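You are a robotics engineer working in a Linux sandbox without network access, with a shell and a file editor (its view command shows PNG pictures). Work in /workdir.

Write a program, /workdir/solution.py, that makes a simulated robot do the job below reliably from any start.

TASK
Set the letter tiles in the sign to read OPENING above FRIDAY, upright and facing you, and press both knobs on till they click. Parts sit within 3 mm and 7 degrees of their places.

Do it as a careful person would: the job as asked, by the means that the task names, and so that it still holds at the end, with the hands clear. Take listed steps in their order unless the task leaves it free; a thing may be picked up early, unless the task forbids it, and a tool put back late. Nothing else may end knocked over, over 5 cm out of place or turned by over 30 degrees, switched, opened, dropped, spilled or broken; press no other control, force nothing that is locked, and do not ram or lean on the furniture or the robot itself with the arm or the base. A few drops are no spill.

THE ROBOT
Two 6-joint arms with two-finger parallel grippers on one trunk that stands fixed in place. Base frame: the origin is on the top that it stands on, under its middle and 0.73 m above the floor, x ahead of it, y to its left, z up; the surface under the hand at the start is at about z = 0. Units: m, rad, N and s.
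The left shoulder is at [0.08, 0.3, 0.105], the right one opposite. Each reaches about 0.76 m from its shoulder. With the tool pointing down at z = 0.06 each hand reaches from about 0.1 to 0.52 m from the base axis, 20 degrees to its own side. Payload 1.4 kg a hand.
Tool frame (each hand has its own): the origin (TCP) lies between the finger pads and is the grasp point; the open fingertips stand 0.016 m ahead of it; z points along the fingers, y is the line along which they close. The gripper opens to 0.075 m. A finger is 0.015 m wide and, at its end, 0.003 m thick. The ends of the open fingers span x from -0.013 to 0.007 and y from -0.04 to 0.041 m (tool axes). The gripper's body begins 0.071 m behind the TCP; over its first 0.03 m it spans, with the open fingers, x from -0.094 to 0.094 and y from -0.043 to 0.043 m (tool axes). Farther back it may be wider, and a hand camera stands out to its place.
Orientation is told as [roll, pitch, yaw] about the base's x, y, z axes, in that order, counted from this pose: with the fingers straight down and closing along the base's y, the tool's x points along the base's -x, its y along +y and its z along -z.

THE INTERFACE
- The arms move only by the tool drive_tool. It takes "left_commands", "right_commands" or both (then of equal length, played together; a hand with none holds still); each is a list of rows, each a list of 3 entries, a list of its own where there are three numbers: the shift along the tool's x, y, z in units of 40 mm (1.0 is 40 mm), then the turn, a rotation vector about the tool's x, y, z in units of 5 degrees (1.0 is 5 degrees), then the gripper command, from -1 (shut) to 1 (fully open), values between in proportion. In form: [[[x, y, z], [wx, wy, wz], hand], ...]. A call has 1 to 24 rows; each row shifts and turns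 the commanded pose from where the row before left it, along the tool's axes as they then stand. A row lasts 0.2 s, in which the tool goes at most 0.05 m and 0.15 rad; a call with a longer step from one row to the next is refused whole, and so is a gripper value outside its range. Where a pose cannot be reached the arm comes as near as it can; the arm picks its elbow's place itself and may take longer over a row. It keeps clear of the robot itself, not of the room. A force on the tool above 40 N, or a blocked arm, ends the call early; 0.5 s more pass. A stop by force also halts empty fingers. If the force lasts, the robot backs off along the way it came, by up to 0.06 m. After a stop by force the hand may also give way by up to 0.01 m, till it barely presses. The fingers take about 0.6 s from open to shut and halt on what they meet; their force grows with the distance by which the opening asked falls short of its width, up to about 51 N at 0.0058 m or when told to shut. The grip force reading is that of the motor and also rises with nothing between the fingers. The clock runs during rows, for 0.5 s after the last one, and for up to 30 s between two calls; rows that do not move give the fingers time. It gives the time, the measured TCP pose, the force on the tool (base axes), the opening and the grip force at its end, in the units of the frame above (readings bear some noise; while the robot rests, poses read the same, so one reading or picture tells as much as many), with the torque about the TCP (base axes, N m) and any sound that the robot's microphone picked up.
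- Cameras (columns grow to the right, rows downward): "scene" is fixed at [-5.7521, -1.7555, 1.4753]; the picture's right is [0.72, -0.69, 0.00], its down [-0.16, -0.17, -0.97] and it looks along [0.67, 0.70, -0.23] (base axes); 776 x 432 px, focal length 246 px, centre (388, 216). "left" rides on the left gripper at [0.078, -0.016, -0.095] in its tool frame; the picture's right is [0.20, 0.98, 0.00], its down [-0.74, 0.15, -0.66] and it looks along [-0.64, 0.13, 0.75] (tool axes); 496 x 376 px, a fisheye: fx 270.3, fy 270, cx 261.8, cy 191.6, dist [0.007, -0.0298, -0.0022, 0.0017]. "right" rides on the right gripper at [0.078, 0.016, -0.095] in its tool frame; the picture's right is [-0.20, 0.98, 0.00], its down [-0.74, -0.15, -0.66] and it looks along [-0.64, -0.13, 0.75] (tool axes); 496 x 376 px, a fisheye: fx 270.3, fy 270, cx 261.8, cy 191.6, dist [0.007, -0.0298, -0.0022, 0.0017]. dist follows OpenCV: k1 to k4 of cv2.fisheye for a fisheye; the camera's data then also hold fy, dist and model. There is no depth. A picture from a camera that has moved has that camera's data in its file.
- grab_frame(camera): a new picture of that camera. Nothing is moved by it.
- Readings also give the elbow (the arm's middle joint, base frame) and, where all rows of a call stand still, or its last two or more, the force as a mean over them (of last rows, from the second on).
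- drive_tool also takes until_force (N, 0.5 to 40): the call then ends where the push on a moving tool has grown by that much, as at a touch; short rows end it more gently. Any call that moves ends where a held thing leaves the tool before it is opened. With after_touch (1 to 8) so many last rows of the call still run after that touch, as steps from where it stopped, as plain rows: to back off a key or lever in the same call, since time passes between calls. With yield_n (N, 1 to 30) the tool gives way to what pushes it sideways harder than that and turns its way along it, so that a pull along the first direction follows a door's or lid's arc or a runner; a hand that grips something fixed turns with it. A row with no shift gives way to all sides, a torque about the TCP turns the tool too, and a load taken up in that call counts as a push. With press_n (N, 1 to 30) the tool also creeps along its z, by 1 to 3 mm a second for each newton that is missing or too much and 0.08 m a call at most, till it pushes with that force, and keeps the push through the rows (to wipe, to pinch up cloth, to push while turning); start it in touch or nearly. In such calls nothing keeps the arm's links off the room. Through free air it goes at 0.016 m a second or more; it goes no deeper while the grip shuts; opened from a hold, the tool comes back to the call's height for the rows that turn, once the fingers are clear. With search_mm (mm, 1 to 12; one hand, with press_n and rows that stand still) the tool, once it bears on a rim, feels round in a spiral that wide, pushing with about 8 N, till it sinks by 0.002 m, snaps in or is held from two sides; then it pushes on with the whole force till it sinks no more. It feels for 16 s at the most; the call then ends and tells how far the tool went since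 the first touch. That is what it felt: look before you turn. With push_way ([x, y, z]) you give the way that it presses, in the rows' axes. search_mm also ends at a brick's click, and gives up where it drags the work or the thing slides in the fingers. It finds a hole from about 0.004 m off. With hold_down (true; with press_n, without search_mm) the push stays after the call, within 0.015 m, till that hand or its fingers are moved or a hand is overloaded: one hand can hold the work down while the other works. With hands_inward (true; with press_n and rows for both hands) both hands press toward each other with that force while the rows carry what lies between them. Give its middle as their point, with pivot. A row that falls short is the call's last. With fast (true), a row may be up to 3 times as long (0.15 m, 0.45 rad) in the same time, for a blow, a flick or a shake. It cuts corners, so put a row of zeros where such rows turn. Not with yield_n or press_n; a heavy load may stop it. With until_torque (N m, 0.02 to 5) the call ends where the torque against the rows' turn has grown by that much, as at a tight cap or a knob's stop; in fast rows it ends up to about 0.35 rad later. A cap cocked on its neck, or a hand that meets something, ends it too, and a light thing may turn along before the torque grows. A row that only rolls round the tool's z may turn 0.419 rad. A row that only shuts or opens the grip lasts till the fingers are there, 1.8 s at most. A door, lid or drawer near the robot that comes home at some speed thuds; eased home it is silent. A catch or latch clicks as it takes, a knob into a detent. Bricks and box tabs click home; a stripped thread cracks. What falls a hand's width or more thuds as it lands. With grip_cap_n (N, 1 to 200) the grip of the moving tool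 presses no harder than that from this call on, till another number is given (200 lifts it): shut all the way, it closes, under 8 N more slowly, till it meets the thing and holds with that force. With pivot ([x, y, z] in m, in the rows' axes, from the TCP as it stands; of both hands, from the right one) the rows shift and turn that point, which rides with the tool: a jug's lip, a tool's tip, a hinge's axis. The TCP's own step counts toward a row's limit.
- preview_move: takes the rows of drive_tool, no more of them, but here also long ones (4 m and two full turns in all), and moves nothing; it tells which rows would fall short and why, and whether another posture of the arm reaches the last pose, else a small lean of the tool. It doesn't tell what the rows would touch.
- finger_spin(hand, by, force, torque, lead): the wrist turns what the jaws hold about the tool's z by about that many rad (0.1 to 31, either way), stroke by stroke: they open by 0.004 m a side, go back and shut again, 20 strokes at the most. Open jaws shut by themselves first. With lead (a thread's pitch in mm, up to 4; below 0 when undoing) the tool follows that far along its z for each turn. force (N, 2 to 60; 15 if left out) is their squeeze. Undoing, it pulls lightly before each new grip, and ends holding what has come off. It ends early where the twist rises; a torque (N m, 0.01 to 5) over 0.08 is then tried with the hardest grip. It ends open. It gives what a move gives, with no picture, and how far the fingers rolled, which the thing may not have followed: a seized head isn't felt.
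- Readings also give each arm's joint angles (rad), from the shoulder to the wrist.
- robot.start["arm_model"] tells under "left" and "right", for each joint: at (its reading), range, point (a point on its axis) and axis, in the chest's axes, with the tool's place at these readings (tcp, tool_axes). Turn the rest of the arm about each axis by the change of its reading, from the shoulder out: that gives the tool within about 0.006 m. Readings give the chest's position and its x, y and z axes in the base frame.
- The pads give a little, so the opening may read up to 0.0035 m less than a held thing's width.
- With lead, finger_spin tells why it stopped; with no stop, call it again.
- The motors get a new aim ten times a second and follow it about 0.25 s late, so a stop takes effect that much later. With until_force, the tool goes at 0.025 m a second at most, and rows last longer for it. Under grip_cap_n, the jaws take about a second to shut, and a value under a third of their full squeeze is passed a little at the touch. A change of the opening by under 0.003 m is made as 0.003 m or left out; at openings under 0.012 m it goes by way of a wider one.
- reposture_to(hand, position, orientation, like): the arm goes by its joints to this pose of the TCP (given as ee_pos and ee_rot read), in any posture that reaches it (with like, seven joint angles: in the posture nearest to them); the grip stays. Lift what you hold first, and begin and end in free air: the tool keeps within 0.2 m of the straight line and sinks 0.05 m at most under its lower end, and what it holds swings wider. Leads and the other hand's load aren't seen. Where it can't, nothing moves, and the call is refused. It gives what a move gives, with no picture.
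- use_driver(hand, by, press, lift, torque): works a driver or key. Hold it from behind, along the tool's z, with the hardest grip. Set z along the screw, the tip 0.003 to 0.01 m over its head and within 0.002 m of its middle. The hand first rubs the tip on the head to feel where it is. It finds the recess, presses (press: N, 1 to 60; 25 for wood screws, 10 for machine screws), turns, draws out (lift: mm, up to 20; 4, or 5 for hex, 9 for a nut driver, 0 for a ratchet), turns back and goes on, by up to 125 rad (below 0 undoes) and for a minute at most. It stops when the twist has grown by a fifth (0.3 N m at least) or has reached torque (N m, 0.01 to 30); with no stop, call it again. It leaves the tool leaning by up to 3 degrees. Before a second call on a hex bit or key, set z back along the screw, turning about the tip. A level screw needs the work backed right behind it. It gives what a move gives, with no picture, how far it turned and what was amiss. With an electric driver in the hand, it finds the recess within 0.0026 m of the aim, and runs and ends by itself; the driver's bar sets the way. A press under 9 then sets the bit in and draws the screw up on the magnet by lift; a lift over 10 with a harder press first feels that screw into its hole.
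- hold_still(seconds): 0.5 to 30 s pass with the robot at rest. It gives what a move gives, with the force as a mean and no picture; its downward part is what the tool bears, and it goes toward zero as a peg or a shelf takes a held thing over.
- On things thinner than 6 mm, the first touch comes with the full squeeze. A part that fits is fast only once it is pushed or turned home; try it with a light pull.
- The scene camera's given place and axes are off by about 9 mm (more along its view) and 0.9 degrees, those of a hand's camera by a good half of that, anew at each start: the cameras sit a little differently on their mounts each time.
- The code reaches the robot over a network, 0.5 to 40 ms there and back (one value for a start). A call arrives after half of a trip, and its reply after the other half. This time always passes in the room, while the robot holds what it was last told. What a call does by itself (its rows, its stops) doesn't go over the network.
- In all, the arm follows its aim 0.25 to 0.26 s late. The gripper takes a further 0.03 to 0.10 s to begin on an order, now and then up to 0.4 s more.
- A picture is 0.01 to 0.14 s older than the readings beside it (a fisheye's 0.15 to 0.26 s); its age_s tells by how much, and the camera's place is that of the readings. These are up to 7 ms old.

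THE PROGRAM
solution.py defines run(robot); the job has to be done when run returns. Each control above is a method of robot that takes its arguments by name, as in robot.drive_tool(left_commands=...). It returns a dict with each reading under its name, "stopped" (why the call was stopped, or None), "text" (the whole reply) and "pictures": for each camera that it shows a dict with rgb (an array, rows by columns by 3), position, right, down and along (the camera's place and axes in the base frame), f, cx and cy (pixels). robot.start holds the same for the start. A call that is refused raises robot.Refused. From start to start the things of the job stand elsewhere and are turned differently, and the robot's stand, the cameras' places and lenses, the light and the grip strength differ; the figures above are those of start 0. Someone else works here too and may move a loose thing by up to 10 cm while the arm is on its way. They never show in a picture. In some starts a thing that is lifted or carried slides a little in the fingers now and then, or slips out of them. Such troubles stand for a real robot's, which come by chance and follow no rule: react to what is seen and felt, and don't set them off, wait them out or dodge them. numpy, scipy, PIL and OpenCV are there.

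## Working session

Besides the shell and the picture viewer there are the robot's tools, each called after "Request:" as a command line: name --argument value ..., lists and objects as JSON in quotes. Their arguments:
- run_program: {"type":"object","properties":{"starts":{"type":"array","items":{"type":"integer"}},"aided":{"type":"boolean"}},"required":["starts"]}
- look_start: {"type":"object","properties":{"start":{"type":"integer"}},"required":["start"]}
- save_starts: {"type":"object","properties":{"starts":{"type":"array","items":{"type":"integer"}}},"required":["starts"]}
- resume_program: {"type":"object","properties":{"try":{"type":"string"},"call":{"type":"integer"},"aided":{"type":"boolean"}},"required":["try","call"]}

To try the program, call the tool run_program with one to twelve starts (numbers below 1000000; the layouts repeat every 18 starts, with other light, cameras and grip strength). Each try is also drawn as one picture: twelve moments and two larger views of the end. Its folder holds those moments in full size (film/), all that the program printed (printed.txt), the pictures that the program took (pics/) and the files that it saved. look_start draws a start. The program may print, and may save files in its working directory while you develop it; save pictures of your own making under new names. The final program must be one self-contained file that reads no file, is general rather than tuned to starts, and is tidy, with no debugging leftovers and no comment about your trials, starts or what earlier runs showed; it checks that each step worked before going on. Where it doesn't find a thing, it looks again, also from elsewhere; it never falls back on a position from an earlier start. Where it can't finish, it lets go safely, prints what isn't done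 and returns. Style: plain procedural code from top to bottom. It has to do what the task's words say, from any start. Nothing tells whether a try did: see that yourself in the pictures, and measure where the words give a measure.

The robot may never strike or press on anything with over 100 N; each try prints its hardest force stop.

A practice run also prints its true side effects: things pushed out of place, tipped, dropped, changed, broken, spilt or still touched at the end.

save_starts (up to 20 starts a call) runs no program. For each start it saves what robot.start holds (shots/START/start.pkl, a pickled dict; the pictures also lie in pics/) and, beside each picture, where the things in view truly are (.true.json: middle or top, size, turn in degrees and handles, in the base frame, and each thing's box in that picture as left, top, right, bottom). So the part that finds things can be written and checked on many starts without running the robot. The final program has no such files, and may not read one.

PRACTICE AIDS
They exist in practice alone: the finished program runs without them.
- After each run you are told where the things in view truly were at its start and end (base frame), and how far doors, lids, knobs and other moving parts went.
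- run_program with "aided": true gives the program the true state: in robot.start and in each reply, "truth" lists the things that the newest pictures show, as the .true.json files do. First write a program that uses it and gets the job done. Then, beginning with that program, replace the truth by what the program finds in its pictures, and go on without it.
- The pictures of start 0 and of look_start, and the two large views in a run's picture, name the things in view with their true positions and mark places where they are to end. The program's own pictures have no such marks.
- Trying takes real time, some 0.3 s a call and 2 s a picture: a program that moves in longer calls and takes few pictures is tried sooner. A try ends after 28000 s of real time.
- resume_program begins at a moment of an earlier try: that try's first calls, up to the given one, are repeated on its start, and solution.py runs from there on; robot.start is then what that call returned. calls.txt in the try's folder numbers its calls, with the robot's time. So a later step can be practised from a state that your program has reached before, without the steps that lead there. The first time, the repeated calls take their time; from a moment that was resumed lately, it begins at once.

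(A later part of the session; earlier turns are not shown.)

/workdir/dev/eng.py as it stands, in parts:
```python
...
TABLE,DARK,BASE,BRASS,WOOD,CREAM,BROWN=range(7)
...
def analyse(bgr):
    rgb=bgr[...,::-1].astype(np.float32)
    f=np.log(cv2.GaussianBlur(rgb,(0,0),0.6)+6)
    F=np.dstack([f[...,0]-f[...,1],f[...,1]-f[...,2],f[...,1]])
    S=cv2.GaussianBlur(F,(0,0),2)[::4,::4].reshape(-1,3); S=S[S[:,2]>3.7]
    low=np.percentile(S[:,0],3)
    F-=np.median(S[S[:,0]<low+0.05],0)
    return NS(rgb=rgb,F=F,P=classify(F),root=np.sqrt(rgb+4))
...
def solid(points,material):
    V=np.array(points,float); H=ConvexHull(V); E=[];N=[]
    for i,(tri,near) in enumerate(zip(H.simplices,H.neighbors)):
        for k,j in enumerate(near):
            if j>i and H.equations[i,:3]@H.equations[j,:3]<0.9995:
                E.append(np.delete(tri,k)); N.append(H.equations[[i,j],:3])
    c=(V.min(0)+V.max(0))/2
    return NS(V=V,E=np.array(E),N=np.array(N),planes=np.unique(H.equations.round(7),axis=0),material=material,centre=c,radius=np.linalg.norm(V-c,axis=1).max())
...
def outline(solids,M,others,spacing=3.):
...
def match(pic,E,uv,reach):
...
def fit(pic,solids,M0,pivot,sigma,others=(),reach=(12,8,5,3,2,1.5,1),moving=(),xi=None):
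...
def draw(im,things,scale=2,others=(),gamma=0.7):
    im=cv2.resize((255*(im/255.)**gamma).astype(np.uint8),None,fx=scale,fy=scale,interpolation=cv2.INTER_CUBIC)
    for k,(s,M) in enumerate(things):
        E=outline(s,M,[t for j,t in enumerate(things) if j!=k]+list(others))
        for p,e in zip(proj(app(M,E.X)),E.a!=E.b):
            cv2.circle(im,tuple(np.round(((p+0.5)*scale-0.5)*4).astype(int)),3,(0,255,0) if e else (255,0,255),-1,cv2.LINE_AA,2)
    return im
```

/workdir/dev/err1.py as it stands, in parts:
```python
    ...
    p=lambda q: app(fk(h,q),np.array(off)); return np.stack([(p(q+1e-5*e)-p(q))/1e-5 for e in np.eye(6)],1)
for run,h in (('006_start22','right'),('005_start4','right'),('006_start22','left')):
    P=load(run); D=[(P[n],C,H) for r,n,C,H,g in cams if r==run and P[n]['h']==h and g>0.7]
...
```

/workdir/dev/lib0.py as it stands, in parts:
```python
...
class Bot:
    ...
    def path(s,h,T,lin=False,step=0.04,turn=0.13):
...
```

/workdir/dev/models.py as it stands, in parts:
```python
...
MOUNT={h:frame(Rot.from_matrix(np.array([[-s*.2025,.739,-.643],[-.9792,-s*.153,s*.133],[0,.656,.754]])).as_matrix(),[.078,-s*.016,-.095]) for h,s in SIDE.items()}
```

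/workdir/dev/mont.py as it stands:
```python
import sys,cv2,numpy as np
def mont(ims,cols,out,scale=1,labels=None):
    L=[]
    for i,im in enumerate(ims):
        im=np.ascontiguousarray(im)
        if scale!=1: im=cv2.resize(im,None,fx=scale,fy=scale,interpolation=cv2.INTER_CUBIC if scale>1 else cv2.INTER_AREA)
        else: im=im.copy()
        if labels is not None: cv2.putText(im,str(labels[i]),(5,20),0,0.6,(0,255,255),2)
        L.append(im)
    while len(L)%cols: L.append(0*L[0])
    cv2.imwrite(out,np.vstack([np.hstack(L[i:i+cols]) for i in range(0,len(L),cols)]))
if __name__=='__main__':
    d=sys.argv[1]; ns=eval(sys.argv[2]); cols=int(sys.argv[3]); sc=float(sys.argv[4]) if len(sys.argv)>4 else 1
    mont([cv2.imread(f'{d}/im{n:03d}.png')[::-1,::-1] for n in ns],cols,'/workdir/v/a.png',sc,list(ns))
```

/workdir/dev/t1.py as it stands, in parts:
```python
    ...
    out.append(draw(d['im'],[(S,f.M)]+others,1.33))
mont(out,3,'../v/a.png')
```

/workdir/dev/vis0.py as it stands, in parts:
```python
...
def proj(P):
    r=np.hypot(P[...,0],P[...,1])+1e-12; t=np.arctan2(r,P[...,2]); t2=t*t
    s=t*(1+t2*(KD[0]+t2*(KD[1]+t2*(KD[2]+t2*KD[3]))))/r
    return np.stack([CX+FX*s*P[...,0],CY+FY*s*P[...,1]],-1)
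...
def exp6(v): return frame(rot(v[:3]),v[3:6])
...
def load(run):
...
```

```bash
cd /workdir/dev && python3 - <<'EOF'
from models import *
P=load('006_start22')
def crop(im,x0,y0,w,h,s):
    im=im[y0:y0+h,x0:x0+w]
    im=(255*(im/160.).clip(0,1)**0.6).astype(np.uint8)
    im=cv2.resize(im,None,fx=s,fy=s,interpolation=cv2.INTER_CUBIC)
    for x in range(0,w,50): cv2.putText(im,str(x+x0),(int(x*s),12),0,0.4,(0,255,255)); cv2.line(im,(int(x*s),0),(int(x*s),20),(0,255,255))
    for y in range(0,h,50): cv2.putText(im,str(y+y0),(0,int(y*s)),0,0.4,(0,255,255)); cv2.line(im,(0,int(y*s)),(20,int(y*s)),(0,255,255))
    return im
r=lambda s,h: cv2.imread(f'../shots/{s}/pics/000_{h}.png')[::-1,::-1]
a=[crop(r(0,'right'),30,10,400,250,2.4),crop(r(8,'right'),30,10,400,250,2.4),crop(P[34]['im'],30,10,400,250,2.4),crop(P[38]['im'],30,10,400,250,2.4)]
cv2.imwrite('../v/a.png',np.vstack([np.hstack(a[:2]),np.hstack(a[2:])]))
print([(n,P[n]['h'],P[n]['r'][P[n]['h']+'_opening']) for n in range(28,42)])
EOF
```

```text
[(28, 'right', 0.06), (29, 'left', 0.06), (30, 'right', 0.045), (31, 'left', 0.045), (32, 'right', 0.03), (33, 'left', 0.03), (34, 'right', 0.019), (35, 'left', 0.019), (36, 'right', 0.01), (37, 'left', 0.01), (38, 'right', 0.0), (39, 'left', 0.0), (40, 'right', 0.075), (41, 'left', 0.0747)]
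```

View /workdir/v/a.png

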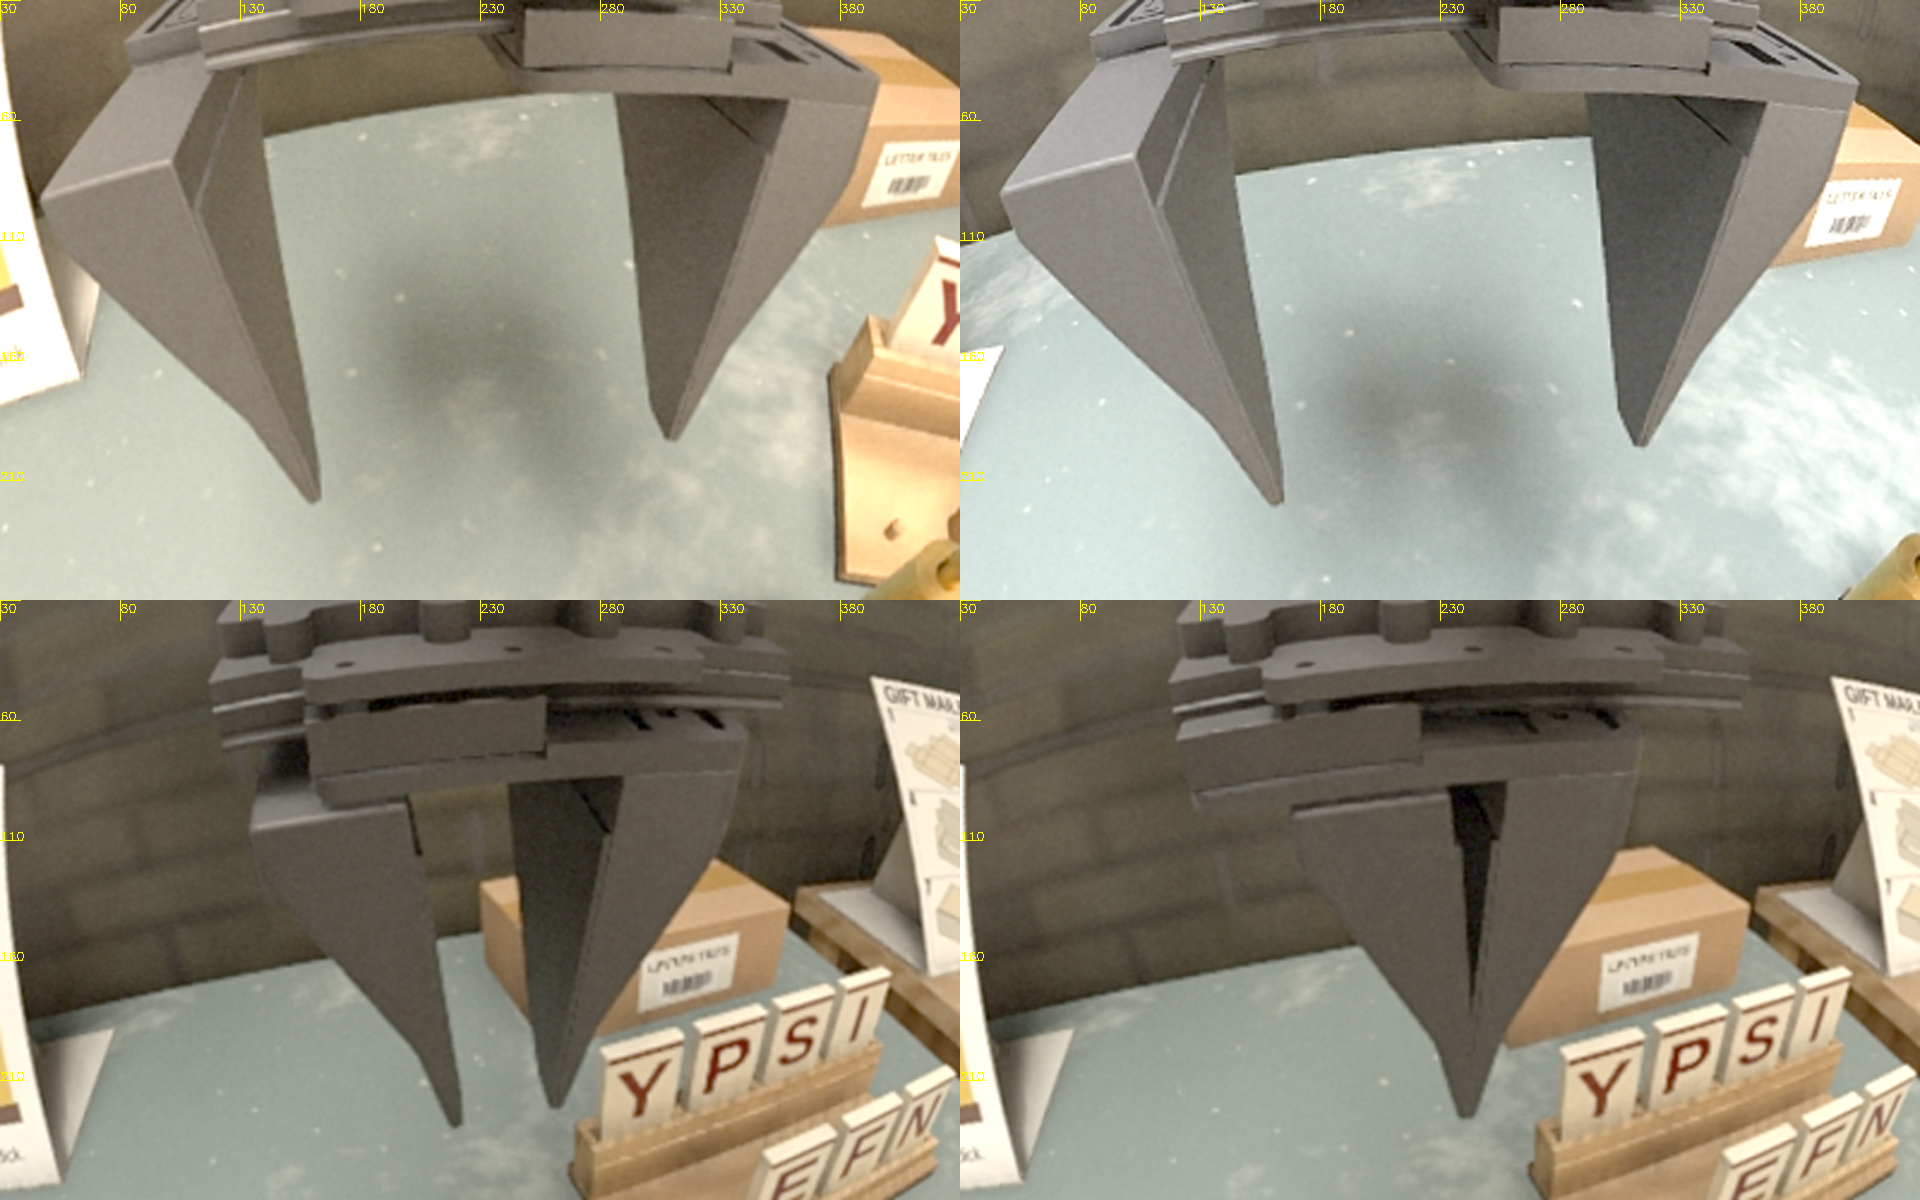

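```bash
cd /workdir/dev && cat > ba2.py <<'EOF'
from models import *
from mont import mont
import os
FG=dict(n0=.005,f0=-.006,i0=0,o0=.002,z1=-.010,n1=.006,f1=-.018,i1=.0005,o1=.007,z2=-.042,n2=.008,f2=-.036,i2=.002,o2=.028)
def fingers(opening,p):
    p=NS(**p); L=[(.016,p.n0,p.f0,p.i0,p.o0),(p.z1,p.n1,p.f1,p.i1,p.o1),(p.z2,p.n2,p.f2,p.i2,p.o2)]
    return [solid([(x,k*(opening/2+y),z) for z,n,f,i,o in L[j:j+2] for x in(n,f) for y in(i,o)],DARK) for k in(-1,1) for j in(0,1)]
if __name__=='__main__':
  groups=[]
  P=load('006_start22')
  for h in SIDE: groups.append((h,[(P[n]['im'],P[n]['r'][h+'_opening']) for n in list(range(28,42))+[4,48,46] if P[n]['h']==h]))
  groups.append(('right',[(cv2.imread(f'../runs/004_start4/pics/{n:03d}_right.png')[::-1,::-1].copy(),o) for n,o in ((57,.056),(59,.038),(61,.019),(63,.010),(68,.075))]))
  for s in sorted(int(x) for x in os.listdir('../shots') if os.path.exists(f'../shots/{x}/start.pkl')):
    for h in SIDE: groups.append((h,[(cv2.imread(f'../shots/{s}/pics/000_{h}.png')[::-1,::-1].copy(),.075)]))
  G=[NS(h=h,pics=[(analyse(im),o,im) for im,o in L],M=None) for h,L in groups]
  fg=dict(FG); keys=[k for k in fg if k!='i0']
  for it in range(8):
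    A=np.eye(len(keys))/0.004**2; g=np.zeros(len(keys)); xs=[]
    for gr in G:
        M0=inv(MOUNT[gr.h]); sig=[.01]*3+[.005,.005,.012]
        if gr.M is None or it in(2,4):
            pic,o,_=max(gr.pics,key=lambda p:p[1]); best=None
            for x0 in ([0,0,0,0,0,0],[0,0,0,0,0,.015],[0,0,0,0,0,-.015]):
                f=fit(pic,fingers(o,fg),M0,np.eye(4),sig,reach=(16,12,8,5,3,2,1.5),xi=np.array(x0,float))
                if best is None or f.good>best.good: best=f
            gr.M=best.M; gr.xi=best.xi; gr.good=best.good
        if gr.good<0.35: continue
        JP=[];JC=[];S=[];WW=[]
        for pic,o,_ in gr.pics:
            if o<0.005: continue
            F=fingers(o,fg); E=outline(F,gr.M,[]); k=(E.a!=E.b)&(E.X[:,2]>fg['z2']+.003); E=NS(**{a:b[k] for a,b in vars(E).items()})
            uv=proj(app(gr.M,E.X)); r=3 if it<4 else 1.5; s,w=match(pic,E,uv,r)
            V0=np.array([f.V for f in F]); dV=np.array([(np.array([f.V for f in fingers(o,{**fg,q:fg[q]+1e-5})])-V0)/1e-5 for q in keys])
            Jx=np.stack([((proj(app(gr.M,E.X+1e-6*d))-uv)*E.n).sum(1)/1e-6 for d in np.eye(3)],1)
            JP.append(np.einsum('nk,pnk->np',Jx,dV[:,E.ids[:,0],E.ids[:,1]]*(1-E.t)[:,None]+dV[:,E.ids[:,0],E.ids[:,2]]*E.t[:,None]))
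            JC.append(np.stack([((proj(app(exp6(gr.xi+1e-6*d)@M0,E.X))-uv)*E.n).sum(1)/1e-6 for d in np.eye(6)],1)); S.append(s); WW.append(w**2/(1+(s/(0.6*r))**2)**2)
        Jp,Jc,s,w=map(np.concatenate,(JP,JC,S,WW)); pr=np.diag(1/np.array(sig)**2)
        Hcc=Jc.T@(Jc*w[:,None])+pr; Hpc=Jp.T@(Jc*w[:,None]); gc=Jc.T@(w*s)-pr@gr.xi
        A+=Jp.T@(Jp*w[:,None])-Hpc@np.linalg.solve(Hcc,Hpc.T); g+=Jp.T@(w*s)-Hpc@np.linalg.solve(Hcc,gc); gr.b=(Hcc,Hpc,gc); gr.rms=np.sqrt(np.average(s*s,weights=w))
    dx=np.linalg.solve(A,g)
    for k,d in zip(keys,dx): fg[k]+=d
    ok=[gr for gr in G if gr.good>=0.35]
    for gr in ok: gr.xi=gr.xi+np.linalg.solve(gr.b[0],gr.b[2]-gr.b[1].T@dx); gr.M=exp6(gr.xi)@inv(MOUNT[gr.h])
    print(it,len(ok),np.mean([gr.rms for gr in ok]),{k:round(float(v)*1e3,1) for k,v in fg.items()})
  X=np.array([gr.xi for gr in ok])*([57.3]*3+[1e3]*3); print(X.mean(0),X.std(0),X[:3]); print([round(g.good,2) for g in G])
  mont([draw(gr.pics[-1][2],[(fingers(gr.pics[-1][1],fg),gr.M)],1.5)[:420,30:690] for gr in G[:9]],3,'../v/a.png')
EOF
time python3 ba2.py
```

```text
0 3 0.8927150947723793 {'n0': 5.1, 'f0': -5.9, 'i0': 0.0, 'o0': 2.5, 'z1': -8.4, 'n1': 4.2, 'f1': -19.2, 'i1': -0.0, 'o1': 7.3, 'z2': -43.4, 'n2': 7.1, 'f2': -37.1, 'i2': 1.0, 'o2': 25.0}
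1 3 0.6047237906837236 {'n0': 5.0, 'f0': -6.0, 'i0': 0.0, 'o0': 2.5, 'z1': -7.5, 'n1': 3.4, 'f1': -21.1, 'i1': 0.1, 'o1': 7.4, 'z2': -44.6, 'n2': 8.1, 'f2': -39.8, 'i2': 1.2, 'o2': 19.9}
2 48 0.7294859988653543 {'n0': 6.1, 'f0': -5.0, 'i0': 0.0, 'o0': 2.5, 'z1': -6.3, 'n1': 4.6, 'f1': -22.1, 'i1': 0.2, 'o1': 7.0, 'z2': -39.4, 'n2': 5.5, 'f2': -50.5, 'i2': 2.8, 'o2': 20.0}
3 48 0.5263240222195287 {'n0': 5.8, 'f0': -5.3, 'i0': 0.0, 'o0': 2.5, 'z1': -5.7, 'n1': 4.3, 'f1': -23.7, 'i1': 0.5, 'o1': 6.9, 'z2': -36.4, 'n2': 4.7, 'f2': -54.5, 'i2': 3.4, 'o2': 19.1}
4 51 0.34387851407094044 {'n0': 6.0, 'f0': -5.3, 'i0': 0.0, 'o0': 2.6, 'z1': -5.0, 'n1': 4.2, 'f1': -24.0, 'i1': 0.5, 'o1': 6.9, 'z2': -36.3, 'n2': 5.3, 'f2': -55.0, 'i2': 3.3, 'o2': 18.4}
5 51 0.3129760595106967 {'n0': 6.0, 'f0': -5.4, 'i0': 0.0, 'o0': 2.6, 'z1': -4.7, 'n1': 4.2, 'f1': -24.2, 'i1': 0.6, 'o1': 6.9, 'z2': -36.3, 'n2': 5.4, 'f2': -55.1, 'i2': 3.2, 'o2': 18.3}
6 51 0.30711063728791604 {'n0': 5.9, 'f0': -5.5, 'i0': 0.0, 'o0': 2.6, 'z1': -4.6, 'n1': 4.1, 'f1': -24.3, 'i1': 0.6, 'o1': 6.9, 'z2': -36.3, 'n2': 5.3, 'f2': -55.1, 'i2': 3.2, 'o2': 18.3}
7 51 0.30533870957014014 {'n0': 5.9, 'f0': -5.5, 'i0': 0.0, 'o0': 2.6, 'z1': -4.5, 'n1': 4.1, 'f1': -24.3, 'i1': 0.6, 'o1': 6.9, 'z2': -36.3, 'n2': 5.3, 'f2': -55.2, 'i2': 3.2, 'o2': 18.3}
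[-0.0839  0.0388  0.0218  0.1672 -0.4214 -1.9253] [0.1721 0.1374 0.3059 2.697  3.329  6.5839] [[ -0.3525   0.4819  -0.5572   1.8937   2.62    -7.0455]
 [ -0.2495  -0.1738  -0.0799   3.348    3.5833   5.1699]
 [ -0.1007  -0.0683   0.4429  -3.8818  -7.3841 -16.8969]]
[0.42, 0.56, 0.64, 0.5, 0.67, 0.64, 0.61, 0.6, 0.63, 0.58, 0.61, 0.48, 0.64, 0.36, 0.62, 0.67, 0.54, 0.51, 0.71, 0.39, 0.63, 0.37, 0.6, 0.6, 0.67, 0.56, 0.65, 0.42, 0.58, 0.49, 0.64, 0.61, 0.64, 0.65, 0.55, 0.61, 0.63, 0.36, 0.66, 0.63, 0.51, 0.61, 0.65, 0.45, 0.62, 0.66, 0.55, 0.52, 0.57, 0.59, 0.63]
real	0m32.479s
user	0m31.900s
sys	0m0.768s
```

View /workdir/v/a.png

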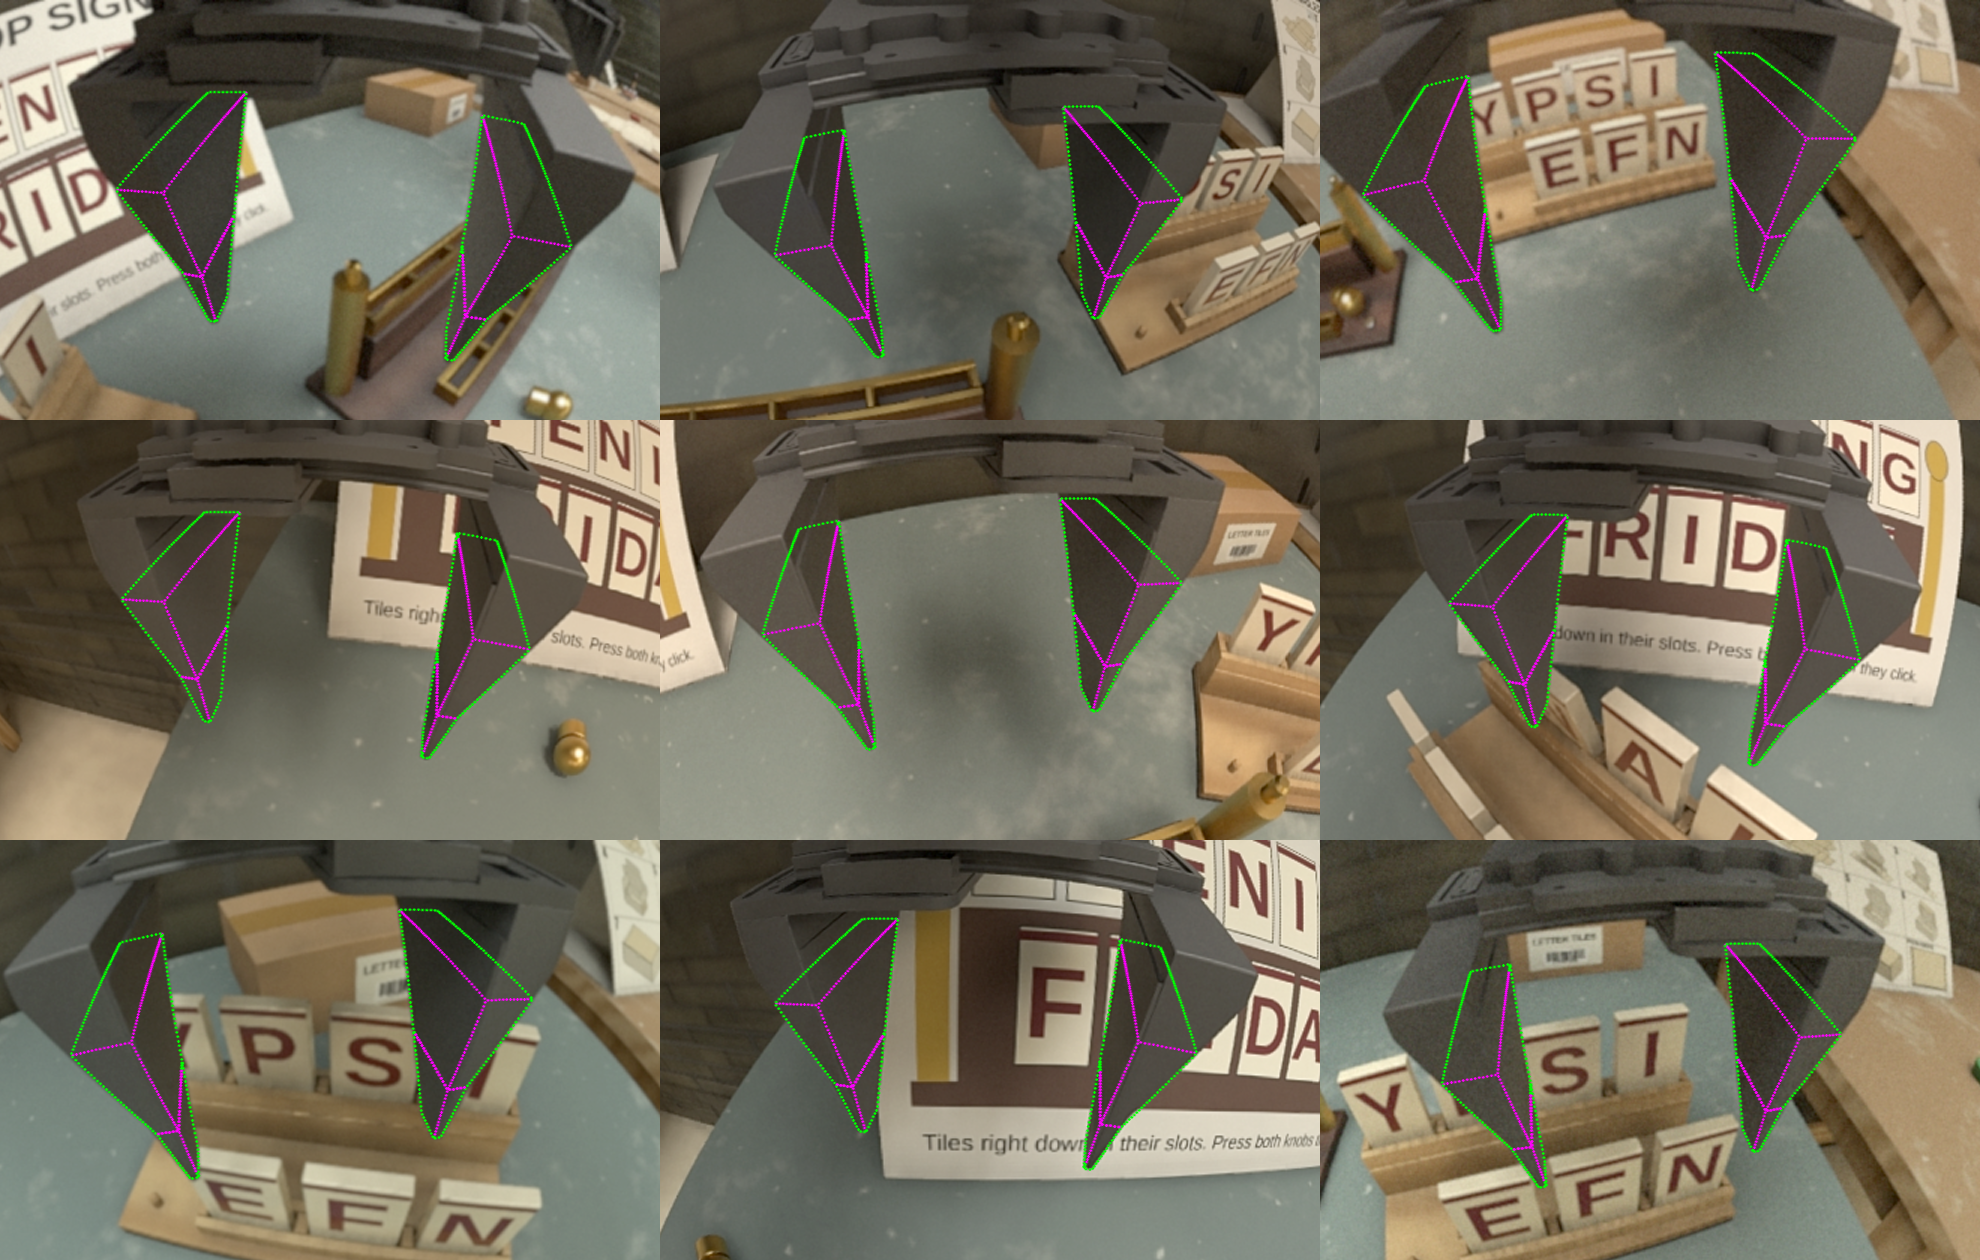

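```bash
cd /workdir; ls; ls dev runs shots; wc -l dev/*.py; cat dev/kin.py dev/lib0.py
```

```text
dev
pics
runs
shots
solution.py
start0
v
dev:
__pycache__
ba0.py
ba1.py
ba2.py
cams.pkl
check.py
eng.py
err1.py
feat0.py
kin.py
lib0.py
models.py
mont.py
t1.py
vis0.py

runs:
002_start1
004_start4
005_start4
006_start22

shots:
0
1
10
100
11
12
13
14
15
16
18
19
2
20
22
24
3
35
4
5
6
7
8
9
   24 dev/ba0.py
   44 dev/ba1.py
   46 dev/ba2.py
    9 dev/check.py
  117 dev/eng.py
   25 dev/err1.py
   14 dev/feat0.py
   53 dev/kin.py
   56 dev/lib0.py
   27 dev/models.py
   14 dev/mont.py
   13 dev/t1.py
   28 dev/vis0.py
  470 total
import numpy as np, pickle
from scipy.spatial.transform import Rotation as Rot
R0 = np.diag([-1., 1., -1.])
def frame(R=np.eye(3), p=(0,0,0)):
    T=np.eye(4); T[:3,:3]=R; T[:3,3]=p; return T
def rot(v): return Rot.from_rotvec(v).as_matrix()
def rx(a): return rot([a,0,0])
def ry(a): return rot([0,a,0])
def rz(a): return rot([0,0,a])
def inv(T): return frame(T[:3,:3].T, -T[:3,:3].T@T[:3,3])
def pose(r, h):
    return frame(Rot.from_euler('xyz', r[h+'_ee_rot']).as_matrix() @ R0, r[h+'_ee_pos'])
def joints(r,h): return np.delete(np.array(r[h+'_joint angles']),2)
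SIDE={'left':1.,'right':-1.}
L1=0.264; L2=np.hypot(0.245,0.06); L3=0.0741; L4=0.1661
A2=np.arctan2(0.06,0.245)
# q2: upper arm from vertical (forward +); forearm elevation = E0-(q2+q3); link4 pitch from straight down = (q2+q3+q4-pi)
E0=np.pi/2+A2
LO=np.array([-2.58309,-1.53589,0.03491,-1.53589,0.03491,-2.05949]);HI=np.array([3.01942,2.05949,3.05433,1.53589,3.10669,2.05949])
def fk(h,q):
    s=SIDE[h]; Rb=rz(-s*q[0])
    e=E0-q[1]-q[2]
    p=np.array([0.02+L1*np.sin(q[1])+L2*np.cos(e),0,0.105+L1*np.cos(q[1])+L2*np.sin(e)])
    R4=ry(q[1]+q[2]+q[3]-np.pi)
    p=p+R4@[0,0,-L3]
    R5=R4@rx(s*(q[4]-np.pi/2))
    p=p+R5@[0,0,-L4]
    R=Rb@R5@rz(s*q[5])@R0
    return frame(R, Rb@p+[0.06,s*0.3,0]+0.044*R[:,0])
def ik(h,T):
    s=SIDE[h]
    W=T[:3,3]-L4*T[:3,2]-0.044*T[:3,0]-[0.06,s*0.3,0]
    psi=np.arctan2(W[1],W[0])
    M=rz(-psi)@T[:3,:3]@R0
    a,b,c=Rot.from_matrix(M).as_euler('YXZ')
    r=np.hypot(W[0],W[1])-0.02+L3*np.sin(a); z=W[2]-0.105+L3*np.cos(a)
    d=np.hypot(r,z)
    if d>L1+L2-1e-4 or d<0.03: return None
    el=np.arctan2(z,r)
    q2=np.pi/2-el-np.arccos((L1*L1+d*d-L2*L2)/(2*L1*d))
    e=el-np.arccos((L2*L2+d*d-L1*L1)/(2*L2*d))
    q3=E0-q2-e
    return np.array([-s*psi,q2,q3,a+np.pi-q2-q3,s*b+np.pi/2,s*c])
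def margin(q): return -1 if q is None else min((q-LO).min(),(HI-q).min())
if __name__=='__main__':
    for s in [0,1,4,6,8,9,11]:
        d=pickle.load(open(f'/workdir/shots/{s}/start.pkl','rb'))
        for h in SIDE:
            m=d['arm_model'][h]; q=np.delete(m['at'],2)
            T=fk(h,q); Tm=frame(np.array(m['tool_axes']).T,np.array(m['tcp'])+d['chest position'])
            print(s,h,d[h+'_ee_pos'],((T[:3,3]-Tm[:3,3])*1e3).round(2),np.degrees(Rot.from_matrix(T[:3,:3].T@Tm[:3,:3]).as_rotvec()).round(2),(ik(h,Tm)-q).round(4), (ik(h,pose(d,h))-joints(d,h)).round(4))
            p=d['pictures'][h]; C=frame(np.array([p['right'],p['down'],p['along']]).T,p['position']); X=inv(pose(d,h))@C
            if s in(0,4): print(X[:3].round(4))
import sys, json, time
sys.path.insert(0,'/workdir/dev')
from kin import *
class Bot:
    def __init__(s, robot):
        s.robot=robot; s.r=robot.start
        s.cmd={h:pose(s.r,h) for h in SIDE}; s.grip={h:1. for h in SIDE}
        s.log=open('log.jsonl','w'); s.n=0
    def note(s,**k):
        s.log.write(json.dumps(k,default=lambda a:np.asarray(a).tolist())+'\n'); s.log.flush()
    def path(s,h,T,lin=False,step=0.04,turn=0.13):
        A=s.cmd[h]
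        qa,qb=ik(h,A),ik(h,T)
        if margin(qb)<0: print('unreachable',h,T[:3,3],qb)
        for n in range(1,200):
            if lin:
                w=Rot.from_matrix(A[:3,:3].T@T[:3,:3]).as_rotvec()
                P=[frame(A[:3,:3]@rot(w*k/n),A[:3,3]+(T[:3,3]-A[:3,3])*k/n) for k in range(n+1)]
            else: P=[A]+[fk(h,qa+(qb-qa)*k/n) for k in range(1,n)]+[T]
            D=[inv(a)@b for a,b in zip(P,P[1:])]
            if all(np.linalg.norm(d[:3,3])<step and Rot.from_matrix(d[:3,:3]).magnitude()<turn for d in D): return P[1:]
    def play(s,paths,**k):
        n=max(len(p) for p in paths.values())
        paths={h:p+[p[-1]]*(n-len(p)) for h,p in paths.items()}
        for i in range(0,n,24):
            a={}
            for h,p in paths.items():
                rows=[]
                for T in p[i:i+24]:
                    d=inv(s.cmd[h])@T; s.cmd[h]=T
                    rows.append([(d[:3,3]/0.04).tolist(),(np.degrees(Rot.from_matrix(d[:3,:3]).as_rotvec())/5).tolist(),s.grip[h]])
                a[h+'_commands']=rows
            s.r=s.robot.drive_tool(**a,**k)
            s.note(kind='move',cmd=s.cmd,r={k:v for k,v in s.r.items() if k not in('pictures','truth','text')})
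            if s.r['stopped'] or any('out of reach' in k for k in s.r):
                print('STOP',s.r['stopped'],[v for k,v in s.r.items() if 'out of reach' in k])
                for h in paths: s.cmd[h]=pose(s.r,h)
                break
        return s.r
    def go(s,lin=False,**T):
        return s.play({h:s.path(h,t,lin)+[t] for h,t in T.items()})
    def sync(s,h):
        T=s.cmd[h]
        s.r=s.robot.reposture_to(hand=h,position=T[:3,3].tolist(),orientation=Rot.from_matrix(T[:3,:3]@R0).as_euler('xyz').tolist(),like=np.insert(ik(h,T),2,0).tolist())
        s.note(kind='move',sync=1,cmd=s.cmd,r={k:v for k,v in s.r.items() if k not in('pictures','truth','text')})
    def look(s,h,tag=''):
        p=s.robot.grab_frame(camera=h); s.n+=1
        import cv2
        cv2.imwrite(f'im{s.n:03d}.png',p['pictures'][h]['rgb'][:,:,::-1])
        s.note(kind='pic',n=s.n,h=h,tag=tag,cam={k:v for k,v in p['pictures'][h].items() if k!='rgb'},r={k:v for k,v in s.r.items() if k not in('pictures','truth','text')},truth=p.get('truth'))
        return p['pictures'][h]
def tool(p,head=0,pitch=0,roll=0):
    return frame(rz(np.radians(head))@ry(-np.radians(pitch))@rx(np.radians(roll))@R0,p)
def polar(h,r,psi,z,pitch=0,dh=0):
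    a=np.radians(psi)
    return tool([0.06+r*np.cos(a),SIDE[h]*0.3+r*np.sin(a),z],psi+dh,pitch)
```

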